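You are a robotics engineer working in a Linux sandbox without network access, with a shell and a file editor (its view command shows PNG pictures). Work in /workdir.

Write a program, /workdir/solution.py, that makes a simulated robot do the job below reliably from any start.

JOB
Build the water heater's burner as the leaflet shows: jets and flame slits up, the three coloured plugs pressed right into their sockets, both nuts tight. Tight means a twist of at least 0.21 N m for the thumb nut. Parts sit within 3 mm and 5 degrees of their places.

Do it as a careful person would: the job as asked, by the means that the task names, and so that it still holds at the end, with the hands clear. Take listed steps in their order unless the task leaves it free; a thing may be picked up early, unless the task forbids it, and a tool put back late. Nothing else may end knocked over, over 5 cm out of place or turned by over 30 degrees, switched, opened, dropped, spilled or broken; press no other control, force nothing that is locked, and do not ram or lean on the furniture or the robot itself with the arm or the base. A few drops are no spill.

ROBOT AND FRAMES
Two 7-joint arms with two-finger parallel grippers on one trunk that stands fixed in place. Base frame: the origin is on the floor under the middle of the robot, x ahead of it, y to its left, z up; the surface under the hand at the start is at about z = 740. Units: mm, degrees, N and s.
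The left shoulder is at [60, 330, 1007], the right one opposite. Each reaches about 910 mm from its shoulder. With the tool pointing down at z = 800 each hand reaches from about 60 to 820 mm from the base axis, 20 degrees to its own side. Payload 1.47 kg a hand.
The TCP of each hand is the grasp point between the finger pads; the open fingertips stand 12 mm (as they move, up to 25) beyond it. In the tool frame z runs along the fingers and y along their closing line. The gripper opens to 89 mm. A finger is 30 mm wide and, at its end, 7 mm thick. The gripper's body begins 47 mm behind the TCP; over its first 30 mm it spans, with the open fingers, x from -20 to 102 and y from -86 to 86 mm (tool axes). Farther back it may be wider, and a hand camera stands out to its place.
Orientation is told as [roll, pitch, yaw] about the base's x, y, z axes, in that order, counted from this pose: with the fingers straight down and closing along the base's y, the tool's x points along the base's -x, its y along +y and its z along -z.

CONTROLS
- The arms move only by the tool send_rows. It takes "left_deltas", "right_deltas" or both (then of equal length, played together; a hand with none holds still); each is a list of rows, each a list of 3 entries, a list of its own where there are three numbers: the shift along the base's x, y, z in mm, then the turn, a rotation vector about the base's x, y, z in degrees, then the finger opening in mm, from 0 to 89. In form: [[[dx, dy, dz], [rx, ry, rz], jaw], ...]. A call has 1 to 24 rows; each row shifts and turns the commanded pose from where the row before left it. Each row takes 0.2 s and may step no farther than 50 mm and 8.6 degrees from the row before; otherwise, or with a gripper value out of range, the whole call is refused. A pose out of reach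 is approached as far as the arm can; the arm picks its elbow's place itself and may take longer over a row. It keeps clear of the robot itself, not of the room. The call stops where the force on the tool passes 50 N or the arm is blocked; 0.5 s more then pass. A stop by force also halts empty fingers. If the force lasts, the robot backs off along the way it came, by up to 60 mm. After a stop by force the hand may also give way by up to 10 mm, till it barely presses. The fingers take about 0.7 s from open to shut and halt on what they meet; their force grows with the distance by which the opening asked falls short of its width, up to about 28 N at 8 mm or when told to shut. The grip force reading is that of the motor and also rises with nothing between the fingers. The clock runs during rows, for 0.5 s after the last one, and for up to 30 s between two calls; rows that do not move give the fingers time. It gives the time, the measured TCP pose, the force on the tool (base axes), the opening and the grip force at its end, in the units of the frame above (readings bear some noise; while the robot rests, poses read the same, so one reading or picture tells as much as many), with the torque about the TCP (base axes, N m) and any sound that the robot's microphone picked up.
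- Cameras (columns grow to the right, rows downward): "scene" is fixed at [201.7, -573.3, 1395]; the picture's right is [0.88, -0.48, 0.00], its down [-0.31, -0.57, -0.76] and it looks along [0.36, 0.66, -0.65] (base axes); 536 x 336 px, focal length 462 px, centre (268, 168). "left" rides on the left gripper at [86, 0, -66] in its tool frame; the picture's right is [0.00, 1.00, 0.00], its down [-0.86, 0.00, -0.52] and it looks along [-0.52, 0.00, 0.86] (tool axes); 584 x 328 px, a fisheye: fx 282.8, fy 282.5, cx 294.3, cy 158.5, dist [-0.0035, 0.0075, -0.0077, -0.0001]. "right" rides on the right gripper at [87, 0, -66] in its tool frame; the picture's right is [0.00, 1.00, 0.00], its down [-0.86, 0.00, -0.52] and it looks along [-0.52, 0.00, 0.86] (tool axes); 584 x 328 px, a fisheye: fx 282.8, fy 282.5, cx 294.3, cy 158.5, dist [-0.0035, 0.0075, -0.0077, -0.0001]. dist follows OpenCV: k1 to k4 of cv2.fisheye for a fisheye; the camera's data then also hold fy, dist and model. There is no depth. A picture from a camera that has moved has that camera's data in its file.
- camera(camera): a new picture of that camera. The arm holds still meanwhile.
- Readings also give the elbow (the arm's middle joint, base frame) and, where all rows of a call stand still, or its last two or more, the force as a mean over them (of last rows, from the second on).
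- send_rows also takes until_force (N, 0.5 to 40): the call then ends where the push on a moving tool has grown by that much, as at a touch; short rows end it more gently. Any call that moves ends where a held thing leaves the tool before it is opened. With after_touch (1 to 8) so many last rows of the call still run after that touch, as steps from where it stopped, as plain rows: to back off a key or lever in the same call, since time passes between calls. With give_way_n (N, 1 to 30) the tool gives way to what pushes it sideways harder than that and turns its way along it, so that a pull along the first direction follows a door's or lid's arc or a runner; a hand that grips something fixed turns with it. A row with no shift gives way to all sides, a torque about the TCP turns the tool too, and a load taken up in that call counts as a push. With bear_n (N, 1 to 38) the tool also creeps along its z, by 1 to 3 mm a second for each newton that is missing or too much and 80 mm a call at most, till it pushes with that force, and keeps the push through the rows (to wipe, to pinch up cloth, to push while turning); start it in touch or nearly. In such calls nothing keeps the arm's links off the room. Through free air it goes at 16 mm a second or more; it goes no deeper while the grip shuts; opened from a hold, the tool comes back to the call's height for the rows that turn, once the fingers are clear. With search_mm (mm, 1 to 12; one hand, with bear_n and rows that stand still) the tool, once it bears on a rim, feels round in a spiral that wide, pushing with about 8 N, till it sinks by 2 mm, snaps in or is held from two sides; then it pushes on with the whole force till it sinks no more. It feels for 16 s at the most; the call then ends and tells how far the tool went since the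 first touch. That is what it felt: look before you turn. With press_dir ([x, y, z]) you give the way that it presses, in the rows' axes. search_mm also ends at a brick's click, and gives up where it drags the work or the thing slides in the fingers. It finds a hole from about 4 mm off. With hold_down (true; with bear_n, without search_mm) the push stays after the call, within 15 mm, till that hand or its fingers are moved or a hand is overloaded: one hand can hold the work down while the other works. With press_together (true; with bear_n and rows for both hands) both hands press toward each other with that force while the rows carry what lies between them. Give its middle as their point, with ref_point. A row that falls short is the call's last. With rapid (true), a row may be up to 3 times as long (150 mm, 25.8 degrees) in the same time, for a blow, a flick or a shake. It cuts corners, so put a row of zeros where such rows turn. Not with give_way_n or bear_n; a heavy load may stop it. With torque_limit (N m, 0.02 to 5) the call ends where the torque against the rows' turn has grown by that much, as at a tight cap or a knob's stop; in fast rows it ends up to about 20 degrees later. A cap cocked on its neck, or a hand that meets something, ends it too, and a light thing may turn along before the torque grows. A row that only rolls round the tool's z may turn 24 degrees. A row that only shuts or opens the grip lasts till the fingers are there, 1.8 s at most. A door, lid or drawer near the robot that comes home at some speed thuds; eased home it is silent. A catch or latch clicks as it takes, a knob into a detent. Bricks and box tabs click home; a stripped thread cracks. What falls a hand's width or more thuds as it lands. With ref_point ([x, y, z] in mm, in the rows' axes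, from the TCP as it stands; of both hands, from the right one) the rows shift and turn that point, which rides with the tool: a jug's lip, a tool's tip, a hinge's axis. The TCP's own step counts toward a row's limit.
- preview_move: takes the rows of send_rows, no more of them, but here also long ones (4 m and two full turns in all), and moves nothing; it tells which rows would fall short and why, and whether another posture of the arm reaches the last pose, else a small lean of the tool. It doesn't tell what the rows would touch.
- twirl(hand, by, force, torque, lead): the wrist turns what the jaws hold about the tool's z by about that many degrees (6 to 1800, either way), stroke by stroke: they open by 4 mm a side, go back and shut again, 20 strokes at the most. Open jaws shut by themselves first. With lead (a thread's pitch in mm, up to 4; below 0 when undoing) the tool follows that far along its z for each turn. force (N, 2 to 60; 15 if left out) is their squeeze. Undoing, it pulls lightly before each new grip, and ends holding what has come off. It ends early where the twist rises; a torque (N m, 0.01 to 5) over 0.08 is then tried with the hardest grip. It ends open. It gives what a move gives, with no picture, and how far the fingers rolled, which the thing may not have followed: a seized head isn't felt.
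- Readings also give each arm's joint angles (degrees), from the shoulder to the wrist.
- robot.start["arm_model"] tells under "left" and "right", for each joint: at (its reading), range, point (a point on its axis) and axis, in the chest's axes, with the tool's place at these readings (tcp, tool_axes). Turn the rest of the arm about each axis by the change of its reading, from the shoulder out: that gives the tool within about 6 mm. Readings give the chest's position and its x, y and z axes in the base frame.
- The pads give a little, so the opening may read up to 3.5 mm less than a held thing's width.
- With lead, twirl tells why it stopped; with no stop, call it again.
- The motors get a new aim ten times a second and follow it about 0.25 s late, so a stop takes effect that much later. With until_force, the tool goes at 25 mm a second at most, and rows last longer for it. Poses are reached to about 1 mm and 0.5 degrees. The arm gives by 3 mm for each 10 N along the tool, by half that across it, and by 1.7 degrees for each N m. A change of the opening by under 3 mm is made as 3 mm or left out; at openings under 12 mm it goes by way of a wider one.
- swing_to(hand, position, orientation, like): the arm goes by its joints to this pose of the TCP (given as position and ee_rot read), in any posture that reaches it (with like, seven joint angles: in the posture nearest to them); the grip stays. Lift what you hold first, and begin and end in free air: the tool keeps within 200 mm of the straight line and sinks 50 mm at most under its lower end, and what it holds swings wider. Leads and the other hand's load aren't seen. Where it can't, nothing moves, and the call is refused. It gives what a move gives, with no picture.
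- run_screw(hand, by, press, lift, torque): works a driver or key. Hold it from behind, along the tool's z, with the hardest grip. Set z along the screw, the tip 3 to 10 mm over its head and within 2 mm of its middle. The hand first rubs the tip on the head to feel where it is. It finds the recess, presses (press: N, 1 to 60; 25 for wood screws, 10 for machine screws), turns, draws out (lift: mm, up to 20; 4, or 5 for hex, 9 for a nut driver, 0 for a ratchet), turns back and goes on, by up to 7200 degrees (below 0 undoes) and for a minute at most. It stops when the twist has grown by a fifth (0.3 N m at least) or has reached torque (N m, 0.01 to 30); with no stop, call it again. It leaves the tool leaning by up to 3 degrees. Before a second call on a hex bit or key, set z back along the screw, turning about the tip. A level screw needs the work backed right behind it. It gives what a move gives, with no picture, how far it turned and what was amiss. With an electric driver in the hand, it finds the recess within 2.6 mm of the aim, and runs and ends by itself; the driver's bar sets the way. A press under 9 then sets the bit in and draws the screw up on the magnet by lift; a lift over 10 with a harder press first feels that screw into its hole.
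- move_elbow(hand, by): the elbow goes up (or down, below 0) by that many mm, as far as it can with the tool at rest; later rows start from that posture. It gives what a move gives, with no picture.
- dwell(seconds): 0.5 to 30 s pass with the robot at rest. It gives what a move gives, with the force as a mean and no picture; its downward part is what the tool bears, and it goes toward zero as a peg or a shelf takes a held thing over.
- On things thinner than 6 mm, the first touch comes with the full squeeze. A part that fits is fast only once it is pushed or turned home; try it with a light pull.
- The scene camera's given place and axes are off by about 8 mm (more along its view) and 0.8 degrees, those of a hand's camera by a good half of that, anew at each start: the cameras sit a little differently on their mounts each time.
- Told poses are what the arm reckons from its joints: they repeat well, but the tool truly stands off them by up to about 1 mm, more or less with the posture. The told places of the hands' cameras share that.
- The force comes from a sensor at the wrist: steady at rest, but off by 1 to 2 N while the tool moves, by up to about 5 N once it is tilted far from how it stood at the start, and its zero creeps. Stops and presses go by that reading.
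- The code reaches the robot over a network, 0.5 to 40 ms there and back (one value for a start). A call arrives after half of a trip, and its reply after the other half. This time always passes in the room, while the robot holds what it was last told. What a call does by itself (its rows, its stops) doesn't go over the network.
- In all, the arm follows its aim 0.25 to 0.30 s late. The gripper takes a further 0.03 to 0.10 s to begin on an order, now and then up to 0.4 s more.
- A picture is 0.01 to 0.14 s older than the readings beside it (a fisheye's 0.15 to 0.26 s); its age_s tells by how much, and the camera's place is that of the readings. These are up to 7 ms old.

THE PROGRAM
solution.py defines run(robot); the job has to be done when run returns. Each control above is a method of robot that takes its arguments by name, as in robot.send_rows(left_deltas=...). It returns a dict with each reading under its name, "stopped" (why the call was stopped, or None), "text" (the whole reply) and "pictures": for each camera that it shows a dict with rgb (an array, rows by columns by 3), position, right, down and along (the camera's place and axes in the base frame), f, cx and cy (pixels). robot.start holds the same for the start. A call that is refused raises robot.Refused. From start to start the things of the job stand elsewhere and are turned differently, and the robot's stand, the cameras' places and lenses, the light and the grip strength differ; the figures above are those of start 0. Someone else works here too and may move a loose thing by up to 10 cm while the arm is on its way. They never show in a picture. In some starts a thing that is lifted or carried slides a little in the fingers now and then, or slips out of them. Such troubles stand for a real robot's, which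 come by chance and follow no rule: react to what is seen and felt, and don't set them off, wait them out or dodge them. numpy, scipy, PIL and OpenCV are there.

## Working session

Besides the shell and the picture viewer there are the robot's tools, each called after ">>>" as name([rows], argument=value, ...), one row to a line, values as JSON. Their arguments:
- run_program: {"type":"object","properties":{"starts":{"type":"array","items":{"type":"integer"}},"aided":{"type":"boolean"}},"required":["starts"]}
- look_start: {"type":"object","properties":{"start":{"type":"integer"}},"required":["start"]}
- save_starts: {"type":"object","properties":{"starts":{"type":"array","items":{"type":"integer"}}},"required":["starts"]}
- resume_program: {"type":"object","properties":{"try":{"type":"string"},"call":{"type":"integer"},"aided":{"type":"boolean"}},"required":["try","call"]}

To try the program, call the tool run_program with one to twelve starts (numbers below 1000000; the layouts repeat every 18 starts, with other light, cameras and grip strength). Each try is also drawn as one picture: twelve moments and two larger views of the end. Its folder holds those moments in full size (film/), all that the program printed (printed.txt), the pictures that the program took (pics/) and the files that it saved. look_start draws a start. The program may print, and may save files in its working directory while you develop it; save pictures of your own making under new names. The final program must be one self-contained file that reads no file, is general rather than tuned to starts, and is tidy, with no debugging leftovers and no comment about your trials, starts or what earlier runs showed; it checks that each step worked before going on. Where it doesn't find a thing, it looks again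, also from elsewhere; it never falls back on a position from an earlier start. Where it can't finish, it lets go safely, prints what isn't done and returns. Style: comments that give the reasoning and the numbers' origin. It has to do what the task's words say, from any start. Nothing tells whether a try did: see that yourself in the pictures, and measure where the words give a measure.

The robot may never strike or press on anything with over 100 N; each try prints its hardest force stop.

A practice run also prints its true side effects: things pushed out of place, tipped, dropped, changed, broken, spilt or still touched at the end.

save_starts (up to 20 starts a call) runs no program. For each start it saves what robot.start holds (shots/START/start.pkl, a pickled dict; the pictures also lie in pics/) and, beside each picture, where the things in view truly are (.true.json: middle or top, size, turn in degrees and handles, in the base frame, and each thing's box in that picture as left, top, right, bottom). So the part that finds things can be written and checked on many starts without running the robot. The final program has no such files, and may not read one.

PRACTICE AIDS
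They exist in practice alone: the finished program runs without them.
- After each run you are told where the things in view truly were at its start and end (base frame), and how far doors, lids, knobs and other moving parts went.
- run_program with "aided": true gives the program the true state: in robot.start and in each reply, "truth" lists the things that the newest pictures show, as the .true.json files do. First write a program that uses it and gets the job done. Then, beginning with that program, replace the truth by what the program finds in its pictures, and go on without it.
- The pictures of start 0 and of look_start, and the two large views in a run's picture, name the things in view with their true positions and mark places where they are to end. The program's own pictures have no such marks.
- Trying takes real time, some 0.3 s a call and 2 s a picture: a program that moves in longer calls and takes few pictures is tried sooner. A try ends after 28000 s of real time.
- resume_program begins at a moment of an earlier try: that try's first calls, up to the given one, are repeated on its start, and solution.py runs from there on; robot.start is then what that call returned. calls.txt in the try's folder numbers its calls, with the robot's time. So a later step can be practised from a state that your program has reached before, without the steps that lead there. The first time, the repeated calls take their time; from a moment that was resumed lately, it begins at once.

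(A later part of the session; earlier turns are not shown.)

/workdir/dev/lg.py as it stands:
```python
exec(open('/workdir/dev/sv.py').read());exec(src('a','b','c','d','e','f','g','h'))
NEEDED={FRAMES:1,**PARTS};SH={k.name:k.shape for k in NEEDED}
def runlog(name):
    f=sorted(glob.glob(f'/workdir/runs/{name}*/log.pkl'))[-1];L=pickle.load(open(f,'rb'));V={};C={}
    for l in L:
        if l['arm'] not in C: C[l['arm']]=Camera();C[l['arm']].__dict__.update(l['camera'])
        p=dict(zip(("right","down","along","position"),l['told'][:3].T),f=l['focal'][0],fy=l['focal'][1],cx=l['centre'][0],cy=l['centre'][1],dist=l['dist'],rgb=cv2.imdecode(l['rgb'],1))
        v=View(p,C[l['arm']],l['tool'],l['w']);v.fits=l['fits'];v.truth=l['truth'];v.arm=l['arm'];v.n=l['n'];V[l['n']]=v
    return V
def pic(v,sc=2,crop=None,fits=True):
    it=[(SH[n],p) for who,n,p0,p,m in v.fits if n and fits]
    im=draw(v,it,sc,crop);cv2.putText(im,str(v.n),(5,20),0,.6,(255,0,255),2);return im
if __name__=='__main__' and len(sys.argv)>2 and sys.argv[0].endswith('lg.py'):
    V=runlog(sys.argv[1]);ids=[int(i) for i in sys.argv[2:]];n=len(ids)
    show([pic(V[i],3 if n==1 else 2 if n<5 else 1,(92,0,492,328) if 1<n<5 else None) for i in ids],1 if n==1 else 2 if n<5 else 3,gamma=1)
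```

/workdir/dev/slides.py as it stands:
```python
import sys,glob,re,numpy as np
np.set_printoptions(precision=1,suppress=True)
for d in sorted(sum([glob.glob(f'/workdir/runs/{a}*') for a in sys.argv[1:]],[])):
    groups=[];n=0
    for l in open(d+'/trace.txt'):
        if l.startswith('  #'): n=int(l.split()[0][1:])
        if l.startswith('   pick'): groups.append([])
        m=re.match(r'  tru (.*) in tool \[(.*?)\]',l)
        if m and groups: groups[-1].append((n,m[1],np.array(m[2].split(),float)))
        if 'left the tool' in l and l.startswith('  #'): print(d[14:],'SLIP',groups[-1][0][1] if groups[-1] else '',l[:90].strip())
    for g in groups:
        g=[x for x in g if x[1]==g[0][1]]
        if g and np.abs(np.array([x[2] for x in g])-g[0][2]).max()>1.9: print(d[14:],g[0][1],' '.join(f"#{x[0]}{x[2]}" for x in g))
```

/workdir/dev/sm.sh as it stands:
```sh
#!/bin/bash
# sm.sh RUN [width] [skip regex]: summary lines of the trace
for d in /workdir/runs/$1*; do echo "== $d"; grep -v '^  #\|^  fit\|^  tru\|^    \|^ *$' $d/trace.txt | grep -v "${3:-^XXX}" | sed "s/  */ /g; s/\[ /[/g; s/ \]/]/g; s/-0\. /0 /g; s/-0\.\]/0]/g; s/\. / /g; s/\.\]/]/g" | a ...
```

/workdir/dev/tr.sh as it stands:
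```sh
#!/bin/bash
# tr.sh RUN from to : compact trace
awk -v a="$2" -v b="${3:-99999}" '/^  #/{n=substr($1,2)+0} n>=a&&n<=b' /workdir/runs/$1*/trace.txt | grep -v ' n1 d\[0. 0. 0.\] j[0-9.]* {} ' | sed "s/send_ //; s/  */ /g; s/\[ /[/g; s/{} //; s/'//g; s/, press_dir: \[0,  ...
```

>>> run_program(starts=[7,8,10,11,12,13,14,15,16,17], aided=true)

```text
start 7: the program ran to its end; ended at 1370 s after 652 calls; force stops 0; side effects: none; picture: runs/025_start7/film.png
truly, at the start (base frame, mm): burner frame middle [525.0, 51.0, 794.0], turned -85.0 degrees; jet manifold middle [657.0, 77.0, 753.0], turned -78.0 degrees; burner bar middle [521.0, 296.0, 775.0], turned -117.0 degrees; burner bar middle [506.0, 265.0, 775.0], turned -117.0 degrees; burner bar middle [490.0, 235.0, 775.0], turned -117.0 degrees; burner bar middle [480.0, -154.0, 775.0], turned -91.0 degrees; burner bar middle [479.0, -188.0, 775.0], turned -91.0 degrees; burner bar middle [479.0, -222.0, 775.0], turned -91.0 degrees; clamp strap middle [734.0, 54.0, 756.0], turned -89.0 degrees; thumb nut middle [730.0, 253.0, 747.0], turned 88.0 degrees; thumb nut middle [605.0, 255.0, 747.0], turned 87.0 degrees; pilot nozzle middle [731.0, -123.0, 747.0], turned -53.0 degrees; spark plug middle [748.0, -215.0, 747.0], turned -38.0 degrees; flame probe middle [625.0, -244.0, 747.0], turned 4.0 degrees; filter housing middle [503.0, -300.0, 793.0], turned 90.0 degrees; slotted block middle [479.0, -188.0, 751.0], turned -91.0 degrees
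truly, at the end (base frame, mm): burner frame middle [524.0, 51.0, 794.0], turned -85.0 degrees; jet manifold middle [541.0, 53.0, 757.0], turned 95.0 degrees; burner bar middle [547.0, -22.0, 799.0], turned 95.0 degrees; burner bar middle [546.0, 8.0, 799.0], turned -85.0 degrees; burner bar middle [543.0, 37.0, 799.0], turned -85.0 degrees; burner bar middle [535.0, 127.0, 799.0], turned -85.0 degrees; burner bar middle [537.0, 97.0, 799.0], turned -85.0 degrees; burner bar middle [541.0, 67.0, 799.0], turned -85.0 degrees; clamp strap middle [541.0, 52.0, 832.0], turned 95.0 degrees; thumb nut middle [532.0, 165.0, 843.0], turned 21.0 degrees; thumb nut middle [551.0, -60.0, 843.0], turned 62.0 degrees; pilot nozzle middle [463.0, 46.0, 807.0], turned -72.0 degrees; spark plug middle [459.0, 85.0, 807.0], turned 117.0 degrees; flame probe middle [466.0, 6.0, 807.0], turned -31.0 degrees; pepper pot middle [338.0, 415.0, 769.0], turned 90.0 degrees; cruet handle middle [543.0, 575.0, 826.0], turned 90.0 degrees
red plug: the part is not where it was
The burner is built.
real s 1220

start 8: the program ran to its end; ended at 1554 s after 796 calls; force stops 0; side effects: none; picture: runs/025_start8/film.png
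truly, at the start (base frame, mm): burner frame middle [469.0, -94.0, 794.0], turned -173.0 degrees; jet manifold middle [644.0, -32.0, 753.0], turned -87.0 degrees; burner bar middle [465.0, 229.0, 775.0], turned -84.0 degrees; burner bar middle [469.0, 196.0, 775.0], turned -84.0 degrees; burner bar middle [472.0, 162.0, 775.0], turned -84.0 degrees; burner bar middle [547.0, -259.0, 775.0], turned -92.0 degrees; burner bar middle [546.0, -293.0, 775.0], turned -92.0 degrees; burner bar middle [545.0, -327.0, 775.0], turned -92.0 degrees; clamp strap middle [734.0, -39.0, 756.0], turned -94.0 degrees; thumb nut middle [674.0, 182.0, 747.0], turned -30.0 degrees; thumb nut middle [589.0, 109.0, 747.0], turned 90.0 degrees; pilot nozzle middle [464.0, -232.0, 747.0], turned -79.0 degrees; spark plug middle [676.0, -187.0, 747.0], turned -73.0 degrees; flame probe middle [721.0, -264.0, 747.0], turned 149.0 degrees; slotted block middle [469.0, 196.0, 751.0], turned -84.0 degrees; vinegar bottle middle [448.0, 310.0, 793.0], turned -90.0 degrees
truly, at the end (base frame, mm): burner frame middle [467.0, -95.0, 794.0], turned -173.0 degrees; jet manifold middle [469.0, -113.0, 757.0], turned -173.0 degrees; burner bar middle [484.0, -111.0, 799.0], turned -173.0 degrees; burner bar middle [514.0, -107.0, 799.0], turned -173.0 degrees; burner bar middle [544.0, -104.0, 799.0], turned -173.0 degrees; burner bar middle [454.0, -114.0, 799.0], turned 7.0 degrees; burner bar middle [424.0, -118.0, 799.0], turned 7.0 degrees; burner bar middle [395.0, -121.0, 799.0], turned 7.0 degrees; clamp strap middle [469.0, -113.0, 832.0], turned 7.0 degrees; thumb nut middle [357.0, -126.0, 843.0], turned -136.0 degrees; thumb nut middle [581.0, -99.0, 843.0], turned -108.0 degrees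; pilot nozzle middle [460.0, -34.0, 807.0], turned 89.0 degrees; spark plug middle [500.0, -29.0, 807.0], turned 60.0 degrees; flame probe middle [420.0, -39.0, 807.0], turned 89.0 degrees; cruet handle middle [543.0, 475.0, 826.0], turned 90.0 degrees; cruet stand middle [398.0, 475.0, 756.0], turned -90.0 degrees
blue plug: the part did not find its way in
The burner is built.
real s 1384

start 10: the program ran to its end; ended at 1306 s after 663 calls; force stops 0; side effects: none; picture: runs/025_start10/film.png
truly, at the start (base frame, mm): burner frame middle [605.0, -50.0, 794.0], turned -90.0 degrees; jet manifold middle [744.0, -48.0, 753.0], turned -85.0 degrees; burner bar middle [540.0, 191.0, 775.0], turned -119.0 degrees; burner bar middle [523.0, 161.0, 775.0], turned -119.0 degrees; burner bar middle [507.0, 131.0, 775.0], turned -119.0 degrees; burner bar middle [573.0, -214.0, 775.0], turned -91.0 degrees; burner bar middle [573.0, -248.0, 775.0], turned -91.0 degrees; burner bar middle [572.0, -282.0, 775.0], turned -91.0 degrees; clamp strap middle [800.0, -26.0, 756.0], turned -91.0 degrees; thumb nut middle [755.0, 199.0, 747.0], turned 145.0 degrees; thumb nut middle [706.0, 126.0, 747.0], turned -127.0 degrees; pilot nozzle middle [485.0, -67.0, 747.0], turned 21.0 degrees; spark plug middle [662.0, -324.0, 747.0], turned -90.0 degrees; flame probe middle [610.0, -345.0, 747.0], turned 89.0 degrees; filter housing middle [553.0, -400.0, 793.0], turned 90.0 degrees; slotted block middle [573.0, -248.0, 751.0], turned -91.0 degrees
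truly, at the end (base frame, mm): burner frame middle [604.0, -50.0, 794.0], turned -90.0 degrees; jet manifold middle [622.0, -50.0, 757.0], turned -90.0 degrees; burner bar middle [622.0, -35.0, 799.0], turned -90.0 degrees; burner bar middle [622.0, -5.0, 799.0], turned -90.0 degrees; burner bar middle [622.0, 25.0, 799.0], turned -90.0 degrees; burner bar middle [622.0, -65.0, 799.0], turned -90.0 degrees; burner bar middle [622.0, -95.0, 799.0], turned -90.0 degrees; burner bar middle [622.0, -125.0, 799.0], turned -90.0 degrees; clamp strap middle [621.0, -49.0, 832.0], turned -90.0 degrees; thumb nut middle [622.0, -163.0, 843.0], turned 160.0 degrees; thumb nut middle [622.0, 63.0, 843.0], turned 116.0 degrees; pilot nozzle middle [543.0, -50.0, 807.0], turned -96.0 degrees; spark plug middle [543.0, -10.0, 807.0], turned 141.0 degrees; flame probe middle [543.0, -90.0, 807.0], turned -142.0 degrees; cruet stand middle [448.0, 475.0, 756.0], turned -90.0 degrees; cruet handle middle [593.0, 475.0, 826.0], turned 90.0 degrees
The burner is built.
real s 1233

start 11: the program ran to its end; ended at 1644 s after 879 calls; force stops 0; side effects: none; picture: runs/025_start11/film.png
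truly, at the start (base frame, mm): burner frame middle [456.0, -40.0, 794.0], turned -28.0 degrees; jet manifold middle [641.0, 19.0, 753.0], turned -88.0 degrees; burner bar middle [538.0, 186.0, 775.0], turned -90.0 degrees; burner bar middle [538.0, 152.0, 775.0], turned -90.0 degrees; burner bar middle [537.0, 118.0, 775.0], turned -90.0 degrees; burner bar middle [517.0, -217.0, 775.0], turned -63.0 degrees; burner bar middle [532.0, -247.0, 775.0], turned -63.0 degrees; burner bar middle [547.0, -277.0, 775.0], turned -63.0 degrees; clamp strap middle [741.0, -50.0, 756.0], turned -90.0 degrees; thumb nut middle [498.0, 243.0, 747.0], turned 126.0 degrees; thumb nut middle [566.0, 257.0, 747.0], turned 50.0 degrees; pilot nozzle middle [691.0, -130.0, 747.0], turned -43.0 degrees; spark plug middle [655.0, -175.0, 747.0], turned 137.0 degrees; flame probe middle [741.0, -254.0, 747.0], turned -67.0 degrees; vinegar bottle middle [448.0, 310.0, 793.0], turned -90.0 degrees; resin cartridge middle [503.0, -479.0, 787.0], turned 90.0 degrees
truly, at the end (base frame, mm): burner frame middle [484.0, -14.0, 794.0], turned -17.0 degrees; jet manifold middle [490.0, 4.0, 757.0], turned -17.0 degrees; burner bar middle [474.0, 8.0, 799.0], turned 163.0 degrees; burner bar middle [446.0, 16.0, 799.0], turned -17.0 degrees; burner bar middle [417.0, 24.0, 799.0], turned 163.0 degrees; burner bar middle [503.0, 0.0, 799.0], turned -17.0 degrees; burner bar middle [532.0, -9.0, 799.0], turned -16.0 degrees; burner bar middle [564.0, -8.0, 802.0], turned -17.0 degrees; clamp strap middle [489.0, 3.0, 834.0], turned -17.0 degrees; thumb nut middle [381.0, 36.0, 843.0], turned 67.0 degrees; thumb nut middle [597.0, -29.0, 847.0], turned 130.0 degrees; pilot nozzle middle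 [467.0, -72.0, 807.0], turned -103.0 degrees; spark plug middle [428.0, -61.0, 808.0], turned 179.0 degrees; flame probe middle [505.0, -84.0, 807.0], turned -147.0 degrees; cruet handle middle [543.0, 475.0, 826.0], turned 90.0 degrees; cruet stand middle [398.0, 475.0, 756.0], turned -90.0 degrees
thumb nut 2: the nut did not run down its stud
thumb nut 2: the nut did not run down its stud
Stopped: the burner's frame is not to be seen. Not done: thumb nut 2
real s 1461

start 12: the program ran to its end; ended at 1242 s after 616 calls; force stops 0; side effects: none; picture: runs/025_start12/film.png
truly, at the start (base frame, mm): burner frame middle [555.0, 50.0, 794.0], turned -90.0 degrees; jet manifold middle [682.0, 54.0, 753.0], turned -89.0 degrees; burner bar middle [539.0, 297.0, 775.0], turned -101.0 degrees; burner bar middle [532.0, 263.0, 775.0], turned -101.0 degrees; burner bar middle [526.0, 230.0, 775.0], turned -101.0 degrees; burner bar middle [527.0, -116.0, 775.0], turned -96.0 degrees; burner bar middle [523.0, -150.0, 775.0], turned -96.0 degrees; burner bar middle [520.0, -184.0, 775.0], turned -96.0 degrees; clamp strap middle [739.0, 72.0, 756.0], turned -88.0 degrees; thumb nut middle [710.0, 290.0, 747.0], turned -73.0 degrees; thumb nut middle [637.0, 264.0, 747.0], turned 80.0 degrees; pilot nozzle middle [384.0, -27.0, 747.0], turned -46.0 degrees; spark plug middle [757.0, -92.0, 748.0], turned 159.0 degrees; flame probe middle [714.0, -210.0, 747.0], turned 31.0 degrees; slotted block middle [523.0, -150.0, 751.0], turned -96.0 degrees; filter housing middle [503.0, -300.0, 793.0], turned 90.0 degrees
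truly, at the end (base frame, mm): burner frame middle [556.0, 50.0, 794.0], turned -90.0 degrees; jet manifold middle [574.0, 51.0, 757.0], turned 90.0 degrees; burner bar middle [573.0, -24.0, 799.0], turned -90.0 degrees; burner bar middle [573.0, 6.0, 799.0], turned -90.0 degrees; burner bar middle [573.0, 35.0, 799.0], turned -90.0 degrees; burner bar middle [573.0, 126.0, 799.0], turned -90.0 degrees; burner bar middle [573.0, 95.0, 799.0], turned -90.0 degrees; burner bar middle [573.0, 65.0, 799.0], turned -90.0 degrees; clamp strap middle [573.0, 50.0, 832.0], turned 90.0 degrees; thumb nut middle [573.0, -63.0, 843.0], turned -98.0 degrees; thumb nut middle [573.0, 163.0, 843.0], turned -36.0 degrees; pilot nozzle middle [494.0, 51.0, 807.0], turned 171.0 degrees; spark plug middle [494.0, 91.0, 807.0], turned 97.0 degrees; flame probe middle [494.0, 11.0, 807.0], turned -123.0 degrees; pepper pot middle [338.0, 415.0, 769.0], turned 90.0 degrees; cruet handle middle [543.0, 575.0, 826.0], turned 90.0 degrees
The burner is built.
real s 1204

start 13: the program ran to its end; ended at 1457 s after 734 calls; force stops 0; side effects: none; picture: runs/025_start13/film.png
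truly, at the start (base frame, mm): burner frame middle [571.0, -44.0, 794.0], turned -86.0 degrees; jet manifold middle [680.0, -50.0, 753.0], turned -90.0 degrees; burner bar middle [436.0, 208.0, 775.0], turned -102.0 degrees; burner bar middle [429.0, 174.0, 775.0], turned -102.0 degrees; burner bar middle [422.0, 141.0, 775.0], turned -102.0 degrees; burner bar middle [416.0, -143.0, 775.0], turned -88.0 degrees; burner bar middle [417.0, -177.0, 775.0], turned -88.0 degrees; burner bar middle [418.0, -211.0, 775.0], turned -88.0 degrees; clamp strap middle [743.0, -5.0, 756.0], turned -85.0 degrees; thumb nut middle [700.0, 178.0, 747.0], turned 115.0 degrees; thumb nut middle [561.0, 138.0, 747.0], turned 67.0 degrees; pilot nozzle middle [684.0, -254.0, 747.0], turned -90.0 degrees; spark plug middle [764.0, -320.0, 747.0], turned 56.0 degrees; flame probe middle [741.0, -213.0, 747.0], turned 34.0 degrees; slotted block middle [417.0, -177.0, 751.0], turned -88.0 degrees; filter housing middle [503.0, -400.0, 793.0], turned 90.0 degrees
truly, at the end (base frame, mm): burner frame middle [571.0, -43.0, 794.0], turned -86.0 degrees; jet manifold middle [589.0, -43.0, 757.0], turned 93.0 degrees; burner bar middle [592.0, -87.0, 799.0], turned -87.0 degrees; burner bar middle [588.0, -28.0, 799.0], turned -86.0 degrees; burner bar middle [584.0, 33.0, 799.0], turned -86.0 degrees; burner bar middle [586.0, 3.0, 799.0], turned 93.0 degrees; burner bar middle [590.0, -57.0, 799.0], turned -87.0 degrees; burner bar middle [594.0, -117.0, 799.0], turned -86.0 degrees; clamp strap middle [589.0, -41.0, 832.0], turned -86.0 degrees; thumb nut middle [596.0, -155.0, 843.0], turned 54.0 degrees; thumb nut middle [582.0, 70.0, 843.0], turned -1.0 degrees; pilot nozzle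 middle [510.0, -47.0, 807.0], turned 156.0 degrees; spark plug middle [507.0, -7.0, 807.0], turned -153.0 degrees; flame probe middle [513.0, -87.0, 807.0], turned 74.0 degrees; cruet handle middle [543.0, 475.0, 826.0], turned 90.0 degrees; cruet stand middle [398.0, 475.0, 756.0], turned -90.0 degrees
thumb nut 2: the fingers did not close on the part
The burner is built.
real s 1348

start 14: the program ran to its end; ended at 1172 s after 565 calls; force stops 0; side effects: none; picture: runs/025_start14/film.png
truly, at the start (base frame, mm): burner frame middle [555.0, -50.0, 794.0], turned -90.0 degrees; jet manifold middle [673.0, -49.0, 753.0], turned -94.0 degrees; burner bar middle [415.0, 189.0, 775.0], turned -105.0 degrees; burner bar middle [406.0, 156.0, 775.0], turned -105.0 degrees; burner bar middle [398.0, 123.0, 775.0], turned -105.0 degrees; burner bar middle [532.0, -262.0, 775.0], turned -74.0 degrees; burner bar middle [541.0, -295.0, 775.0], turned -74.0 degrees; burner bar middle [551.0, -327.0, 775.0], turned -74.0 degrees; clamp strap middle [741.0, 2.0, 756.0], turned -89.0 degrees; thumb nut middle [512.0, 204.0, 747.0], turned 85.0 degrees; thumb nut middle [602.0, 116.0, 747.0], turned 104.0 degrees; pilot nozzle middle [370.0, -54.0, 747.0], turned -122.0 degrees; spark plug middle [705.0, -239.0, 747.0], turned 62.0 degrees; flame probe middle [390.0, -276.0, 747.0], turned 125.0 degrees; vinegar bottle middle [448.0, 310.0, 793.0], turned -90.0 degrees; slotted block middle [406.0, 156.0, 751.0], turned -105.0 degrees
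truly, at the end (base frame, mm): burner frame middle [551.0, -52.0, 794.0], turned -91.0 degrees; jet manifold middle [569.0, -52.0, 757.0], turned 90.0 degrees; burner bar middle [569.0, -36.0, 799.0], turned -91.0 degrees; burner bar middle [569.0, -7.0, 799.0], turned -91.0 degrees; burner bar middle [569.0, 23.0, 799.0], turned 89.0 degrees; burner bar middle [569.0, -67.0, 799.0], turned -91.0 degrees; burner bar middle [568.0, -97.0, 799.0], turned -91.0 degrees; burner bar middle [568.0, -127.0, 799.0], turned -91.0 degrees; clamp strap middle [568.0, -51.0, 832.0], turned -91.0 degrees; thumb nut middle [568.0, -165.0, 843.0], turned -33.0 degrees; thumb nut middle [570.0, 61.0, 843.0], turned -96.0 degrees; pilot nozzle middle [490.0, -51.0, 807.0], turned -175.0 degrees; spark plug middle [490.0, -11.0, 808.0], turned 151.0 degrees; flame probe middle [489.0, -91.0, 807.0], turned 151.0 degrees; cruet handle middle [543.0, 475.0, 826.0], turned 90.0 degrees; cruet stand middle [398.0, 475.0, 756.0], turned -90.0 degrees
The burner is built.
real s 1106

start 15: the program ran to its end; ended at 1246 s after 594 calls; force stops 0; side effects: none; picture: runs/025_start15/film.png
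truly, at the start (base frame, mm): burner frame middle [555.0, 50.0, 794.0], turned -90.0 degrees; jet manifold middle [371.0, 39.0, 753.0], turned -104.0 degrees; burner bar middle [557.0, 293.0, 775.0], turned -81.0 degrees; burner bar middle [562.0, 259.0, 775.0], turned -81.0 degrees; burner bar middle [567.0, 226.0, 775.0], turned -81.0 degrees; burner bar middle [539.0, -121.0, 775.0], turned -87.0 degrees; burner bar middle [541.0, -155.0, 775.0], turned -87.0 degrees; burner bar middle [542.0, -188.0, 775.0], turned -87.0 degrees; clamp strap middle [740.0, 37.0, 756.0], turned -90.0 degrees; thumb nut middle [733.0, 214.0, 747.0], turned 128.0 degrees; thumb nut middle [674.0, 212.0, 747.0], turned -42.0 degrees; pilot nozzle middle [680.0, 94.0, 747.0], turned 25.0 degrees; spark plug middle [683.0, -102.0, 747.0], turned -46.0 degrees; flame probe middle [384.0, -219.0, 747.0], turned 41.0 degrees; filter housing middle [593.0, -300.0, 793.0], turned 90.0 degrees; filter housing middle [503.0, -300.0, 793.0], turned 90.0 degrees
truly, at the end (base frame, mm): burner frame middle [555.0, 49.0, 794.0], turned -90.0 degrees; jet manifold middle [572.0, 50.0, 757.0], turned -90.0 degrees; burner bar middle [573.0, -26.0, 799.0], turned -90.0 degrees; burner bar middle [573.0, 4.0, 799.0], turned -90.0 degrees; burner bar middle [573.0, 35.0, 799.0], turned -90.0 degrees; burner bar middle [573.0, 124.0, 799.0], turned 90.0 degrees; burner bar middle [572.0, 94.0, 799.0], turned -90.0 degrees; burner bar middle [572.0, 64.0, 799.0], turned -90.0 degrees; clamp strap middle [572.0, 50.0, 832.0], turned 90.0 degrees; thumb nut middle [573.0, -64.0, 843.0], turned 99.0 degrees; thumb nut middle [572.0, 162.0, 843.0], turned -114.0 degrees; pilot nozzle middle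 [494.0, 49.0, 807.0], turned -124.0 degrees; spark plug middle [494.0, 89.0, 807.0], turned 108.0 degrees; flame probe middle [494.0, 9.0, 807.0], turned -101.0 degrees; pepper pot middle [338.0, 415.0, 769.0], turned 90.0 degrees; cruet handle middle [543.0, 575.0, 826.0], turned 90.0 degrees
The burner is built.
real s 1161

start 16: the program ran to its end; ended at 1379 s after 695 calls; force stops 0; side effects: none; picture: runs/025_start16/film.png
truly, at the start (base frame, mm): burner frame middle [555.0, -50.0, 794.0], turned -90.0 degrees; jet manifold middle [680.0, -45.0, 753.0], turned -99.0 degrees; burner bar middle [521.0, 179.0, 775.0], turned -95.0 degrees; burner bar middle [518.0, 145.0, 775.0], turned -95.0 degrees; burner bar middle [515.0, 111.0, 775.0], turned -95.0 degrees; burner bar middle [533.0, -224.0, 775.0], turned -90.0 degrees; burner bar middle [533.0, -258.0, 775.0], turned -90.0 degrees; burner bar middle [533.0, -292.0, 775.0], turned -90.0 degrees; clamp strap middle [758.0, -29.0, 756.0], turned -92.0 degrees; thumb nut middle [749.0, 129.0, 747.0], turned 80.0 degrees; thumb nut middle [696.0, 98.0, 747.0], turned 111.0 degrees; pilot nozzle middle [400.0, -276.0, 747.0], turned 84.0 degrees; spark plug middle [628.0, -324.0, 747.0], turned 122.0 degrees; flame probe middle [721.0, -214.0, 747.0], turned 102.0 degrees; filter housing middle [503.0, -400.0, 793.0], turned 90.0 degrees; slotted block middle [533.0, -258.0, 751.0], turned -90.0 degrees
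truly, at the end (base frame, mm): burner frame middle [554.0, -50.0, 794.0], turned -90.0 degrees; jet manifold middle [571.0, -50.0, 757.0], turned 90.0 degrees; burner bar middle [571.0, -35.0, 799.0], turned -90.0 degrees; burner bar middle [572.0, -5.0, 799.0], turned -90.0 degrees; burner bar middle [571.0, 25.0, 799.0], turned -90.0 degrees; burner bar middle [571.0, -65.0, 799.0], turned -89.0 degrees; burner bar middle [572.0, -95.0, 799.0], turned -90.0 degrees; burner bar middle [572.0, -125.0, 799.0], turned -90.0 degrees; clamp strap middle [571.0, -51.0, 832.0], turned -90.0 degrees; thumb nut middle [572.0, -163.0, 843.0], turned 97.0 degrees; thumb nut middle [571.0, 63.0, 843.0], turned -98.0 degrees; pilot nozzle middle [492.0, -50.0, 807.0], turned 153.0 degrees; spark plug middle [492.0, -10.0, 807.0], turned 96.0 degrees; flame probe middle [493.0, -90.0, 807.0], turned 156.0 degrees; cruet handle middle [543.0, 475.0, 826.0], turned 90.0 degrees; cruet stand middle [398.0, 475.0, 756.0], turned -90.0 degrees
clamp strap: the part does not sit in its place
The burner is built.
real s 1274

start 17: the program ran to its end; ended at 1652 s after 993 calls; force stops 0; side effects: none; picture: runs/025_start17/film.png
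truly, at the start (base frame, mm): burner frame middle [506.0, -114.0, 794.0], turned -94.0 degrees; jet manifold middle [674.0, -83.0, 753.0], turned -94.0 degrees; burner bar middle [464.0, 122.0, 775.0], turned -68.0 degrees; burner bar middle [477.0, 90.0, 775.0], turned -68.0 degrees; burner bar middle [490.0, 59.0, 775.0], turned -68.0 degrees; burner bar middle [533.0, -274.0, 775.0], turned -90.0 degrees; burner bar middle [533.0, -308.0, 775.0], turned -90.0 degrees; burner bar middle [533.0, -342.0, 775.0], turned -90.0 degrees; clamp strap middle [729.0, -88.0, 756.0], turned -89.0 degrees; thumb nut middle [618.0, 138.0, 747.0], turned 123.0 degrees; thumb nut middle [646.0, 72.0, 747.0], turned 109.0 degrees; pilot nozzle middle [401.0, -332.0, 747.0], turned 154.0 degrees; spark plug middle [734.0, -292.0, 747.0], turned 154.0 degrees; flame probe middle [725.0, -383.0, 747.0], turned -110.0 degrees; slotted block middle [477.0, 90.0, 751.0], turned -68.0 degrees; vinegar bottle middle [448.0, 260.0, 793.0], turned -90.0 degrees
truly, at the end (base frame, mm): burner frame middle [506.0, -114.0, 794.0], turned -94.0 degrees; jet manifold middle [523.0, -116.0, 757.0], turned 86.0 degrees; burner bar middle [524.0, -101.0, 799.0], turned -94.0 degrees; burner bar middle [526.0, -70.0, 799.0], turned 86.0 degrees; burner bar middle [529.0, -41.0, 799.0], turned -94.0 degrees; burner bar middle [522.0, -131.0, 799.0], turned -94.0 degrees; burner bar middle [520.0, -160.0, 799.0], turned -94.0 degrees; burner bar middle [518.0, -190.0, 800.0], turned -94.0 degrees; clamp strap middle [523.0, -116.0, 832.0], turned 86.0 degrees; thumb nut middle [542.0, -220.0, 758.0], turned -176.0 degrees; thumb nut middle [532.0, -3.0, 843.0], turned -25.0 degrees; pilot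 nozzle middle [445.0, -110.0, 807.0], turned 170.0 degrees; spark plug middle [448.0, -70.0, 807.0], turned -146.0 degrees; flame probe middle [442.0, -149.0, 807.0], turned 177.0 degrees; cruet handle middle [543.0, 425.0, 826.0], turned 90.0 degrees; filter housing middle [503.0, -450.0, 793.0], turned 90.0 degrees
blue plug: the part did not come up (stopped in row 11 (right hand): the held thing left the tool; the commanded pose is now the measured one)
thumb nut 1: the part did not find its way in
thumb nut 2: the hand was stopped on its way (stopped in row 4 (left hand): the held thing left the tool; the commanded pose is now the measured one)
thumb nut 2: the nut did not run down its stud
thumb nut 2: the part is not to be seen
thumb nut 2: the part is not to be seen
thumb nut 2: the part is not to be seen
Stopped: the part is not to be seen. Not done: thumb nut 2
real s 1417
```

```bash
cd /workdir && export OPENBLAS_NUM_THREADS=1 && python3 dev/slides.py 025 | cut -c1-210; dev/sm.sh 025_start11 600 held | tail -12; dev/sm.sh 025_start17 900 held | tail -14
```

```text
025_start11 SLIP thumb nut #709 l send_ n21 d[  99.9  166.2 -100.1] j0.0 {} -> p[601.3  -9.8 893.3] F[ 0.   0.6 -0.
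025_start11 thumb nut #598[ 1.1  0.2 20.7] #601[ 0.4  0.6 21.4] #604[ 0.6  0.3 20.9] #618[ 0.8  0.2 22.9]
025_start12 burner bar #349[-0.   0.6 38.7] #352[ 0.2 -0.3 39.2] #355[-0.3  0.5 41.4]
025_start15 clamp strap #494[-37.1   0.7  33.8] #498[-35.3  -0.1  35.8] #501[-35.9  -0.2  35.7]
025_start16 jet manifold #98[-16.5  -0.1  18.1] #102[-17.7   0.4  17.2] #105[-18.6   0.   21.1]
025_start16 burner bar #429[ 2.1 -0.1 39.5] #432[ 1.7 -0.1 43.6] #435[ 0.6 -0.1 43.6]
025_start16 thumb nut #627[ 1.4  1.2 20.7] #631[-0.  -1.3 21. ] #634[-0.4 -1.2 20.6]
025_start16 thumb nut #656[-2.4  1.2 23.4] #659[-2.  -0.8 23.5]
025_start17 SLIP  #191 r send_ n11 d[-0.4  0.6 50.7] j0.0 {'until_force': 20} -> p[ 400.4 -331.6  815.8] F
025_start17 SLIP thumb nut #612 l send_ n1 d[0. 0. 0.] j0.0 {} -> p[530.6  -2.3 914.8] F[-0.2 -0.2 -0.5] T[0.03, -0
025_start17 SLIP thumb nut #718 l send_ n11 d[-228.1 -138.     0.2] j0.0 {} -> p[553.8  99.3 849.3] F[-0.3 -0.3 -0.
025_start17 burner bar #514[ 1.3  0.4 38.5] #517[ 1.6  0.2 45.9] #520[ 0.9  0.7 45.3]
025_start17 burner bar #544[ 1.3  0.  39.3] #547[ 1.3  0.2 41.3] #550[ 2.2 -0.3 41.6]
025_start7 spark plug #134[-10.8   0.4  19.1] #138[-13.3   0.3  18.4] #141[-13.5   0.4  19. ]
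025_start8 spark plug #148[-12.3  -0.6  17.6] #152[-10.1  -0.8  17.4] #155[-10.8  -0.8  17.7]
025_start8 burner bar #585[10.1 -0.4 38.8] #588[ 9.  -0.6 39.3] #591[ 8.2 -1.3 39.4]
bar 3 | pick [-0.2 1.6 -0.6] 1.3 0.33 v394 | touch -0.4 v406 | confirm [-1 -1 2] [-0.4 0.4 0.2] 0.71 v417
bar 4 | pick [0.3 0.1 -0.5] 1.0 0.37 v424 | touch 1.3 v436 | confirm [-0.4 -0.3 4.2] [-1 0.4 -0.5] 0.78 v447
bar 5 | pick [0.4 -0.4 -0.5] 0.4 0.41 v453 | touch 0.1 v465 | confirm [0.1 0.9 2.3] [0.7 0 -0.5] 0.8 v479
bar 6 | pick [0.6 -0.8 -0.5] 0.3 0.4 v485 | SLID [0.6 -0.1 4.8] -25.0 0.44 0.61 v494 | touch 9.9 v497 | confirm [-0.1 0 0.4] [0.6 -0.5 0.1] 0.63 v509
clamp strap | pick [0.1 2.8 -1.2] 0.2 0.6 v515 | touch 20.7 v527 | touch 20.5 v527 | touch 20.6 v527 | touch 4.9 v527 | confirm [0 -0.5 3.6] [-0.4 -0.8 0.2] 0.68 v555
thumb nut 1 | pick [0.6 -0.1 -0.2] 1.2 0.59 v565 | touch 6.5 v577 | turned 2113.0 True v577
thumb nut 2 | pick [0.4 -0.1 -0.4] 0.4 0.6 v593 | touch 6.6 v605 | turned 733.0 True v605
thumb nut 2: the nut did not run down its stud | survey 1 [-1.3 0.3] 0.5 v679 | stock [('nut', [659, 89, 740])] v679 | pick [0 -0.2 -0.1] 0.1 0.61 v687 | touch 6.8 v699 | turned 727.0 True v699
thumb nut 2: the nut did not run down its stud | survey 1 [2.6 0.5] 0.18 v766 | survey 1 [0.1 1.3] 0.18 v822 | survey 1 [-0.1 0.8] 0.18 v878
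Stopped: the burner's frame is not to be seen Not done: thumb nut 2
real s 1461

bar 4 | pick [0 -0.8 -1.1] 0.4 0.46 v478 | touch -0.3 v490 | confirm [0.5 0.1 0.8] [0.4 -0.2 -0.3] 0.75 v503
bar 5 | pick [0.5 -0.7 0.5] 0.0 0.38 v509 | touch 6.0 v521 | confirm [0.3 0.9 0.9] [1.1 -0.2 -0.3] 0.79 v533
bar 6 | pick [-0.4 -0.3 0.2] 0.2 0.35 v539 | touch 3.3 v551 | confirm [-0.7 0.1 0.2] [0.4 0.3 0] 0.72 v564
clamp strap | pick [0.3 0.1 0] 0.1 0.57 v570 | touch -0.6 v583 | confirm [-0.6 -0.3 -0.6] [-0.6 -0.2 -0.1] 0.68 v596
thumb nut 1 | pick [0.6 -0.9 -0.1] 0.4 0.63 v604 | SLID [0 0.1 -6.9] 25.4 0.0 0.16 v613 | SLID [0.2 0 -8.5] -1.3 0.05 0.25 v616 | touch -3.0 v616
thumb nut 1: the part did not find its way in | survey 1 [-1 1.4] 0.61 v676 | stock [('nut', [432, 18, 740]), ('nut', [617, 138, 740])] v676 | pick [0.3 -0.5 -0.3] 0.3 0.63 v683 | touch 6.4 v695 | turned 2173.0 True v695
thumb nut 2 | pick [1.3 -0.1 0] 0.5 0.66 v711 | survey 1 [-1.1 0.6] 0.6 v776 | stock [('nut', [567, 119, 740])] v776 | pick [-1.5 0.3 -0.9] 0.1 0.38 v784 | SLID [0 0 -5] 15.0 0.2 0.36 v790 | touch 8.2 v797 | touch 7.9 v797 | turned 4320 False v797
thumb nut 2: the nut did not run down its stud | survey 1 [-0.5 -0.6] 0.59 v880 | stock [] v880
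thumb nut 2: the part is not to be seen | survey 1 [-0.1 -0.1] 0.61 v936 | stock [] v936
thumb nut 2: the part is not to be seen | survey 1 [0 0.2] 0.59 v992 | stock [] v992
thumb nut 2: the part is not to be seen
Stopped: the part is not to be seen Not done: thumb nut 2
real s 1417
```

```bash
cd /workdir && export OPENBLAS_NUM_THREADS=1 && dev/tr.sh 025_start11 486 510 200 | grep -v "^ #50[0-4]"; python3 dev/lg.py 025_start11 491 494 497 509
```

```text
 #486 r n1 d[0.4 -0.9 -19.3] j35.0 -> p[547.2 -277.7 846.2] F[-0.4 -0.7 -0.3] T[0.09, -0.07, 0.03] w35.3 
 #487 r n11 d[-0.8 0. -31. ] j35.0 {until_force: 5} -> p[545.6 -277.8 814.7] F[-0.3 -0.1 -0.2] T[-0.01, -0.05, 0.04] w35.3 
 #488 r n3 d[0. 0. 0.] j0.0 -> p[545.7 -277.8 814.8] F[0.1 -0.4 0.1] T[0.03, -0.01, 0.04] w12.0 
 #489 r n11 d[0.7 0.1 50.4] j0.0 {until_force: 20} -> p[546.6 -277.5 865.8] F[-0.4 -0.2 -1. ] T[0.01, -0.06, 0.03] w12.0 
 tru burner bar in tool [1.7 0.3 39.4] size [12.0, 110.0, 55.0]
 held [-0.3 -0.1 -0.5] 0.56 [-0.7 -0.1 -1.3] -0.8 0.56 v491
 #492 r n8 d[-20.5 215.7 73.7] j0.0 -> p[526.6 -62. 938.9] F[-0.1 -0.6 -1.1] T[0.06, -0.03, 0.02] w12.0 
 tru burner bar in tool [1.7 -0.2 39.7] size [12.0, 110.0, 55.0]
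 held [-0.3 -0.2 -1.6] 0.44 [0.6 -0.1 4.8] -25.0 0.61 v494
 SLID [0.6 -0.1 4.8] -25.0 0.44 0.61 v494
 fit check_frame frame v[494] match 0.68 moved [-0.4 0.2 -0.7] rot [-0.4 0.1 0.1] at [459.3 -26.1 739.3]
 #495 r n16 d[-2. -2.6 -77.8] j0.0 {until_force: 10} -> p[524.4 -64.5 861.1] F[0.5 -1.6 1.3] T[0.08, 0.13, 0.12] w12.0 q[9 11 18 129 28 22 -59]
 tru burner bar in tool [1.8 0.2 39.9] size [12.0, 110.0, 55.0]
 held [0.1 0. 0.9] 0.63 [-0.3 0. 0.1] 4.5 0.73 v497
 fit check_frame frame v[497] match 0.63 moved [0.6 0.4 0.4] rot [-0.2 0.1 -0.1] at [459.9 -25.7 740.4]
 #498 r n1 d[0.1 0.9 -4.3] j0.0 {until_force: 10} -> p[524.3 -63.6 856.3] F[0.6 -1.4 0.9] T[0.05, 0.13, 0.11] w12.0 
 #499 r n3 d[0.2 -0.2 -0. ] j0.0 -> p[524.8 -64.3 856.3] F[0.6 -1.6 1.1] T[0.08, 0.13, 0.11] w12.0 
 touch 9.9 v497
 #505 r n4 d[0. -0.4 0.9] j0.0 -> p[523.9 -64.5 841.9] F[0.2 -1.8 2.2] T[0.02, 0.2, 0.12] w12.0 
 #506 r n3 d[0. 0. 0.] j20.0 -> p[524.3 -64.4 841.9] F[1. -1.7 1.9] T[0.1, 0.17, 0.13] w19.9 
 #507 r n4 d[0.1 -0. 50. ] j20.0 -> p[524.6 -64.4 891.7] F[0.8 -1.6 1.9] T[0.07, 0.17, 0.12] w20.4 
 fit check_frame frame v[509] match 0.59 moved [-0.1 -0.2 0.4] rot [-0.1 0. -0. ] at [459.8 -25.8 740.4]
 fit sits bar v[509] match 0.63 moved [-0.1 0. 0.4] rot [-0.2 -0.8 0.1] at [525.9 -61. 772.4]
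 confirm [-0.1 0. 0.4] [0.6 -0.5 0.1] 0.63 v509
 
clamp strap
 #510 r n24 d[160.6 -26.7 -14.9] j45.0 -> p[685.2 -91.3 878. ] F[-0.1 -1.3 0.7] T[0.14, -0.02, 0.03] w45.1 q[23 41 -10 74 24 62 94]
```

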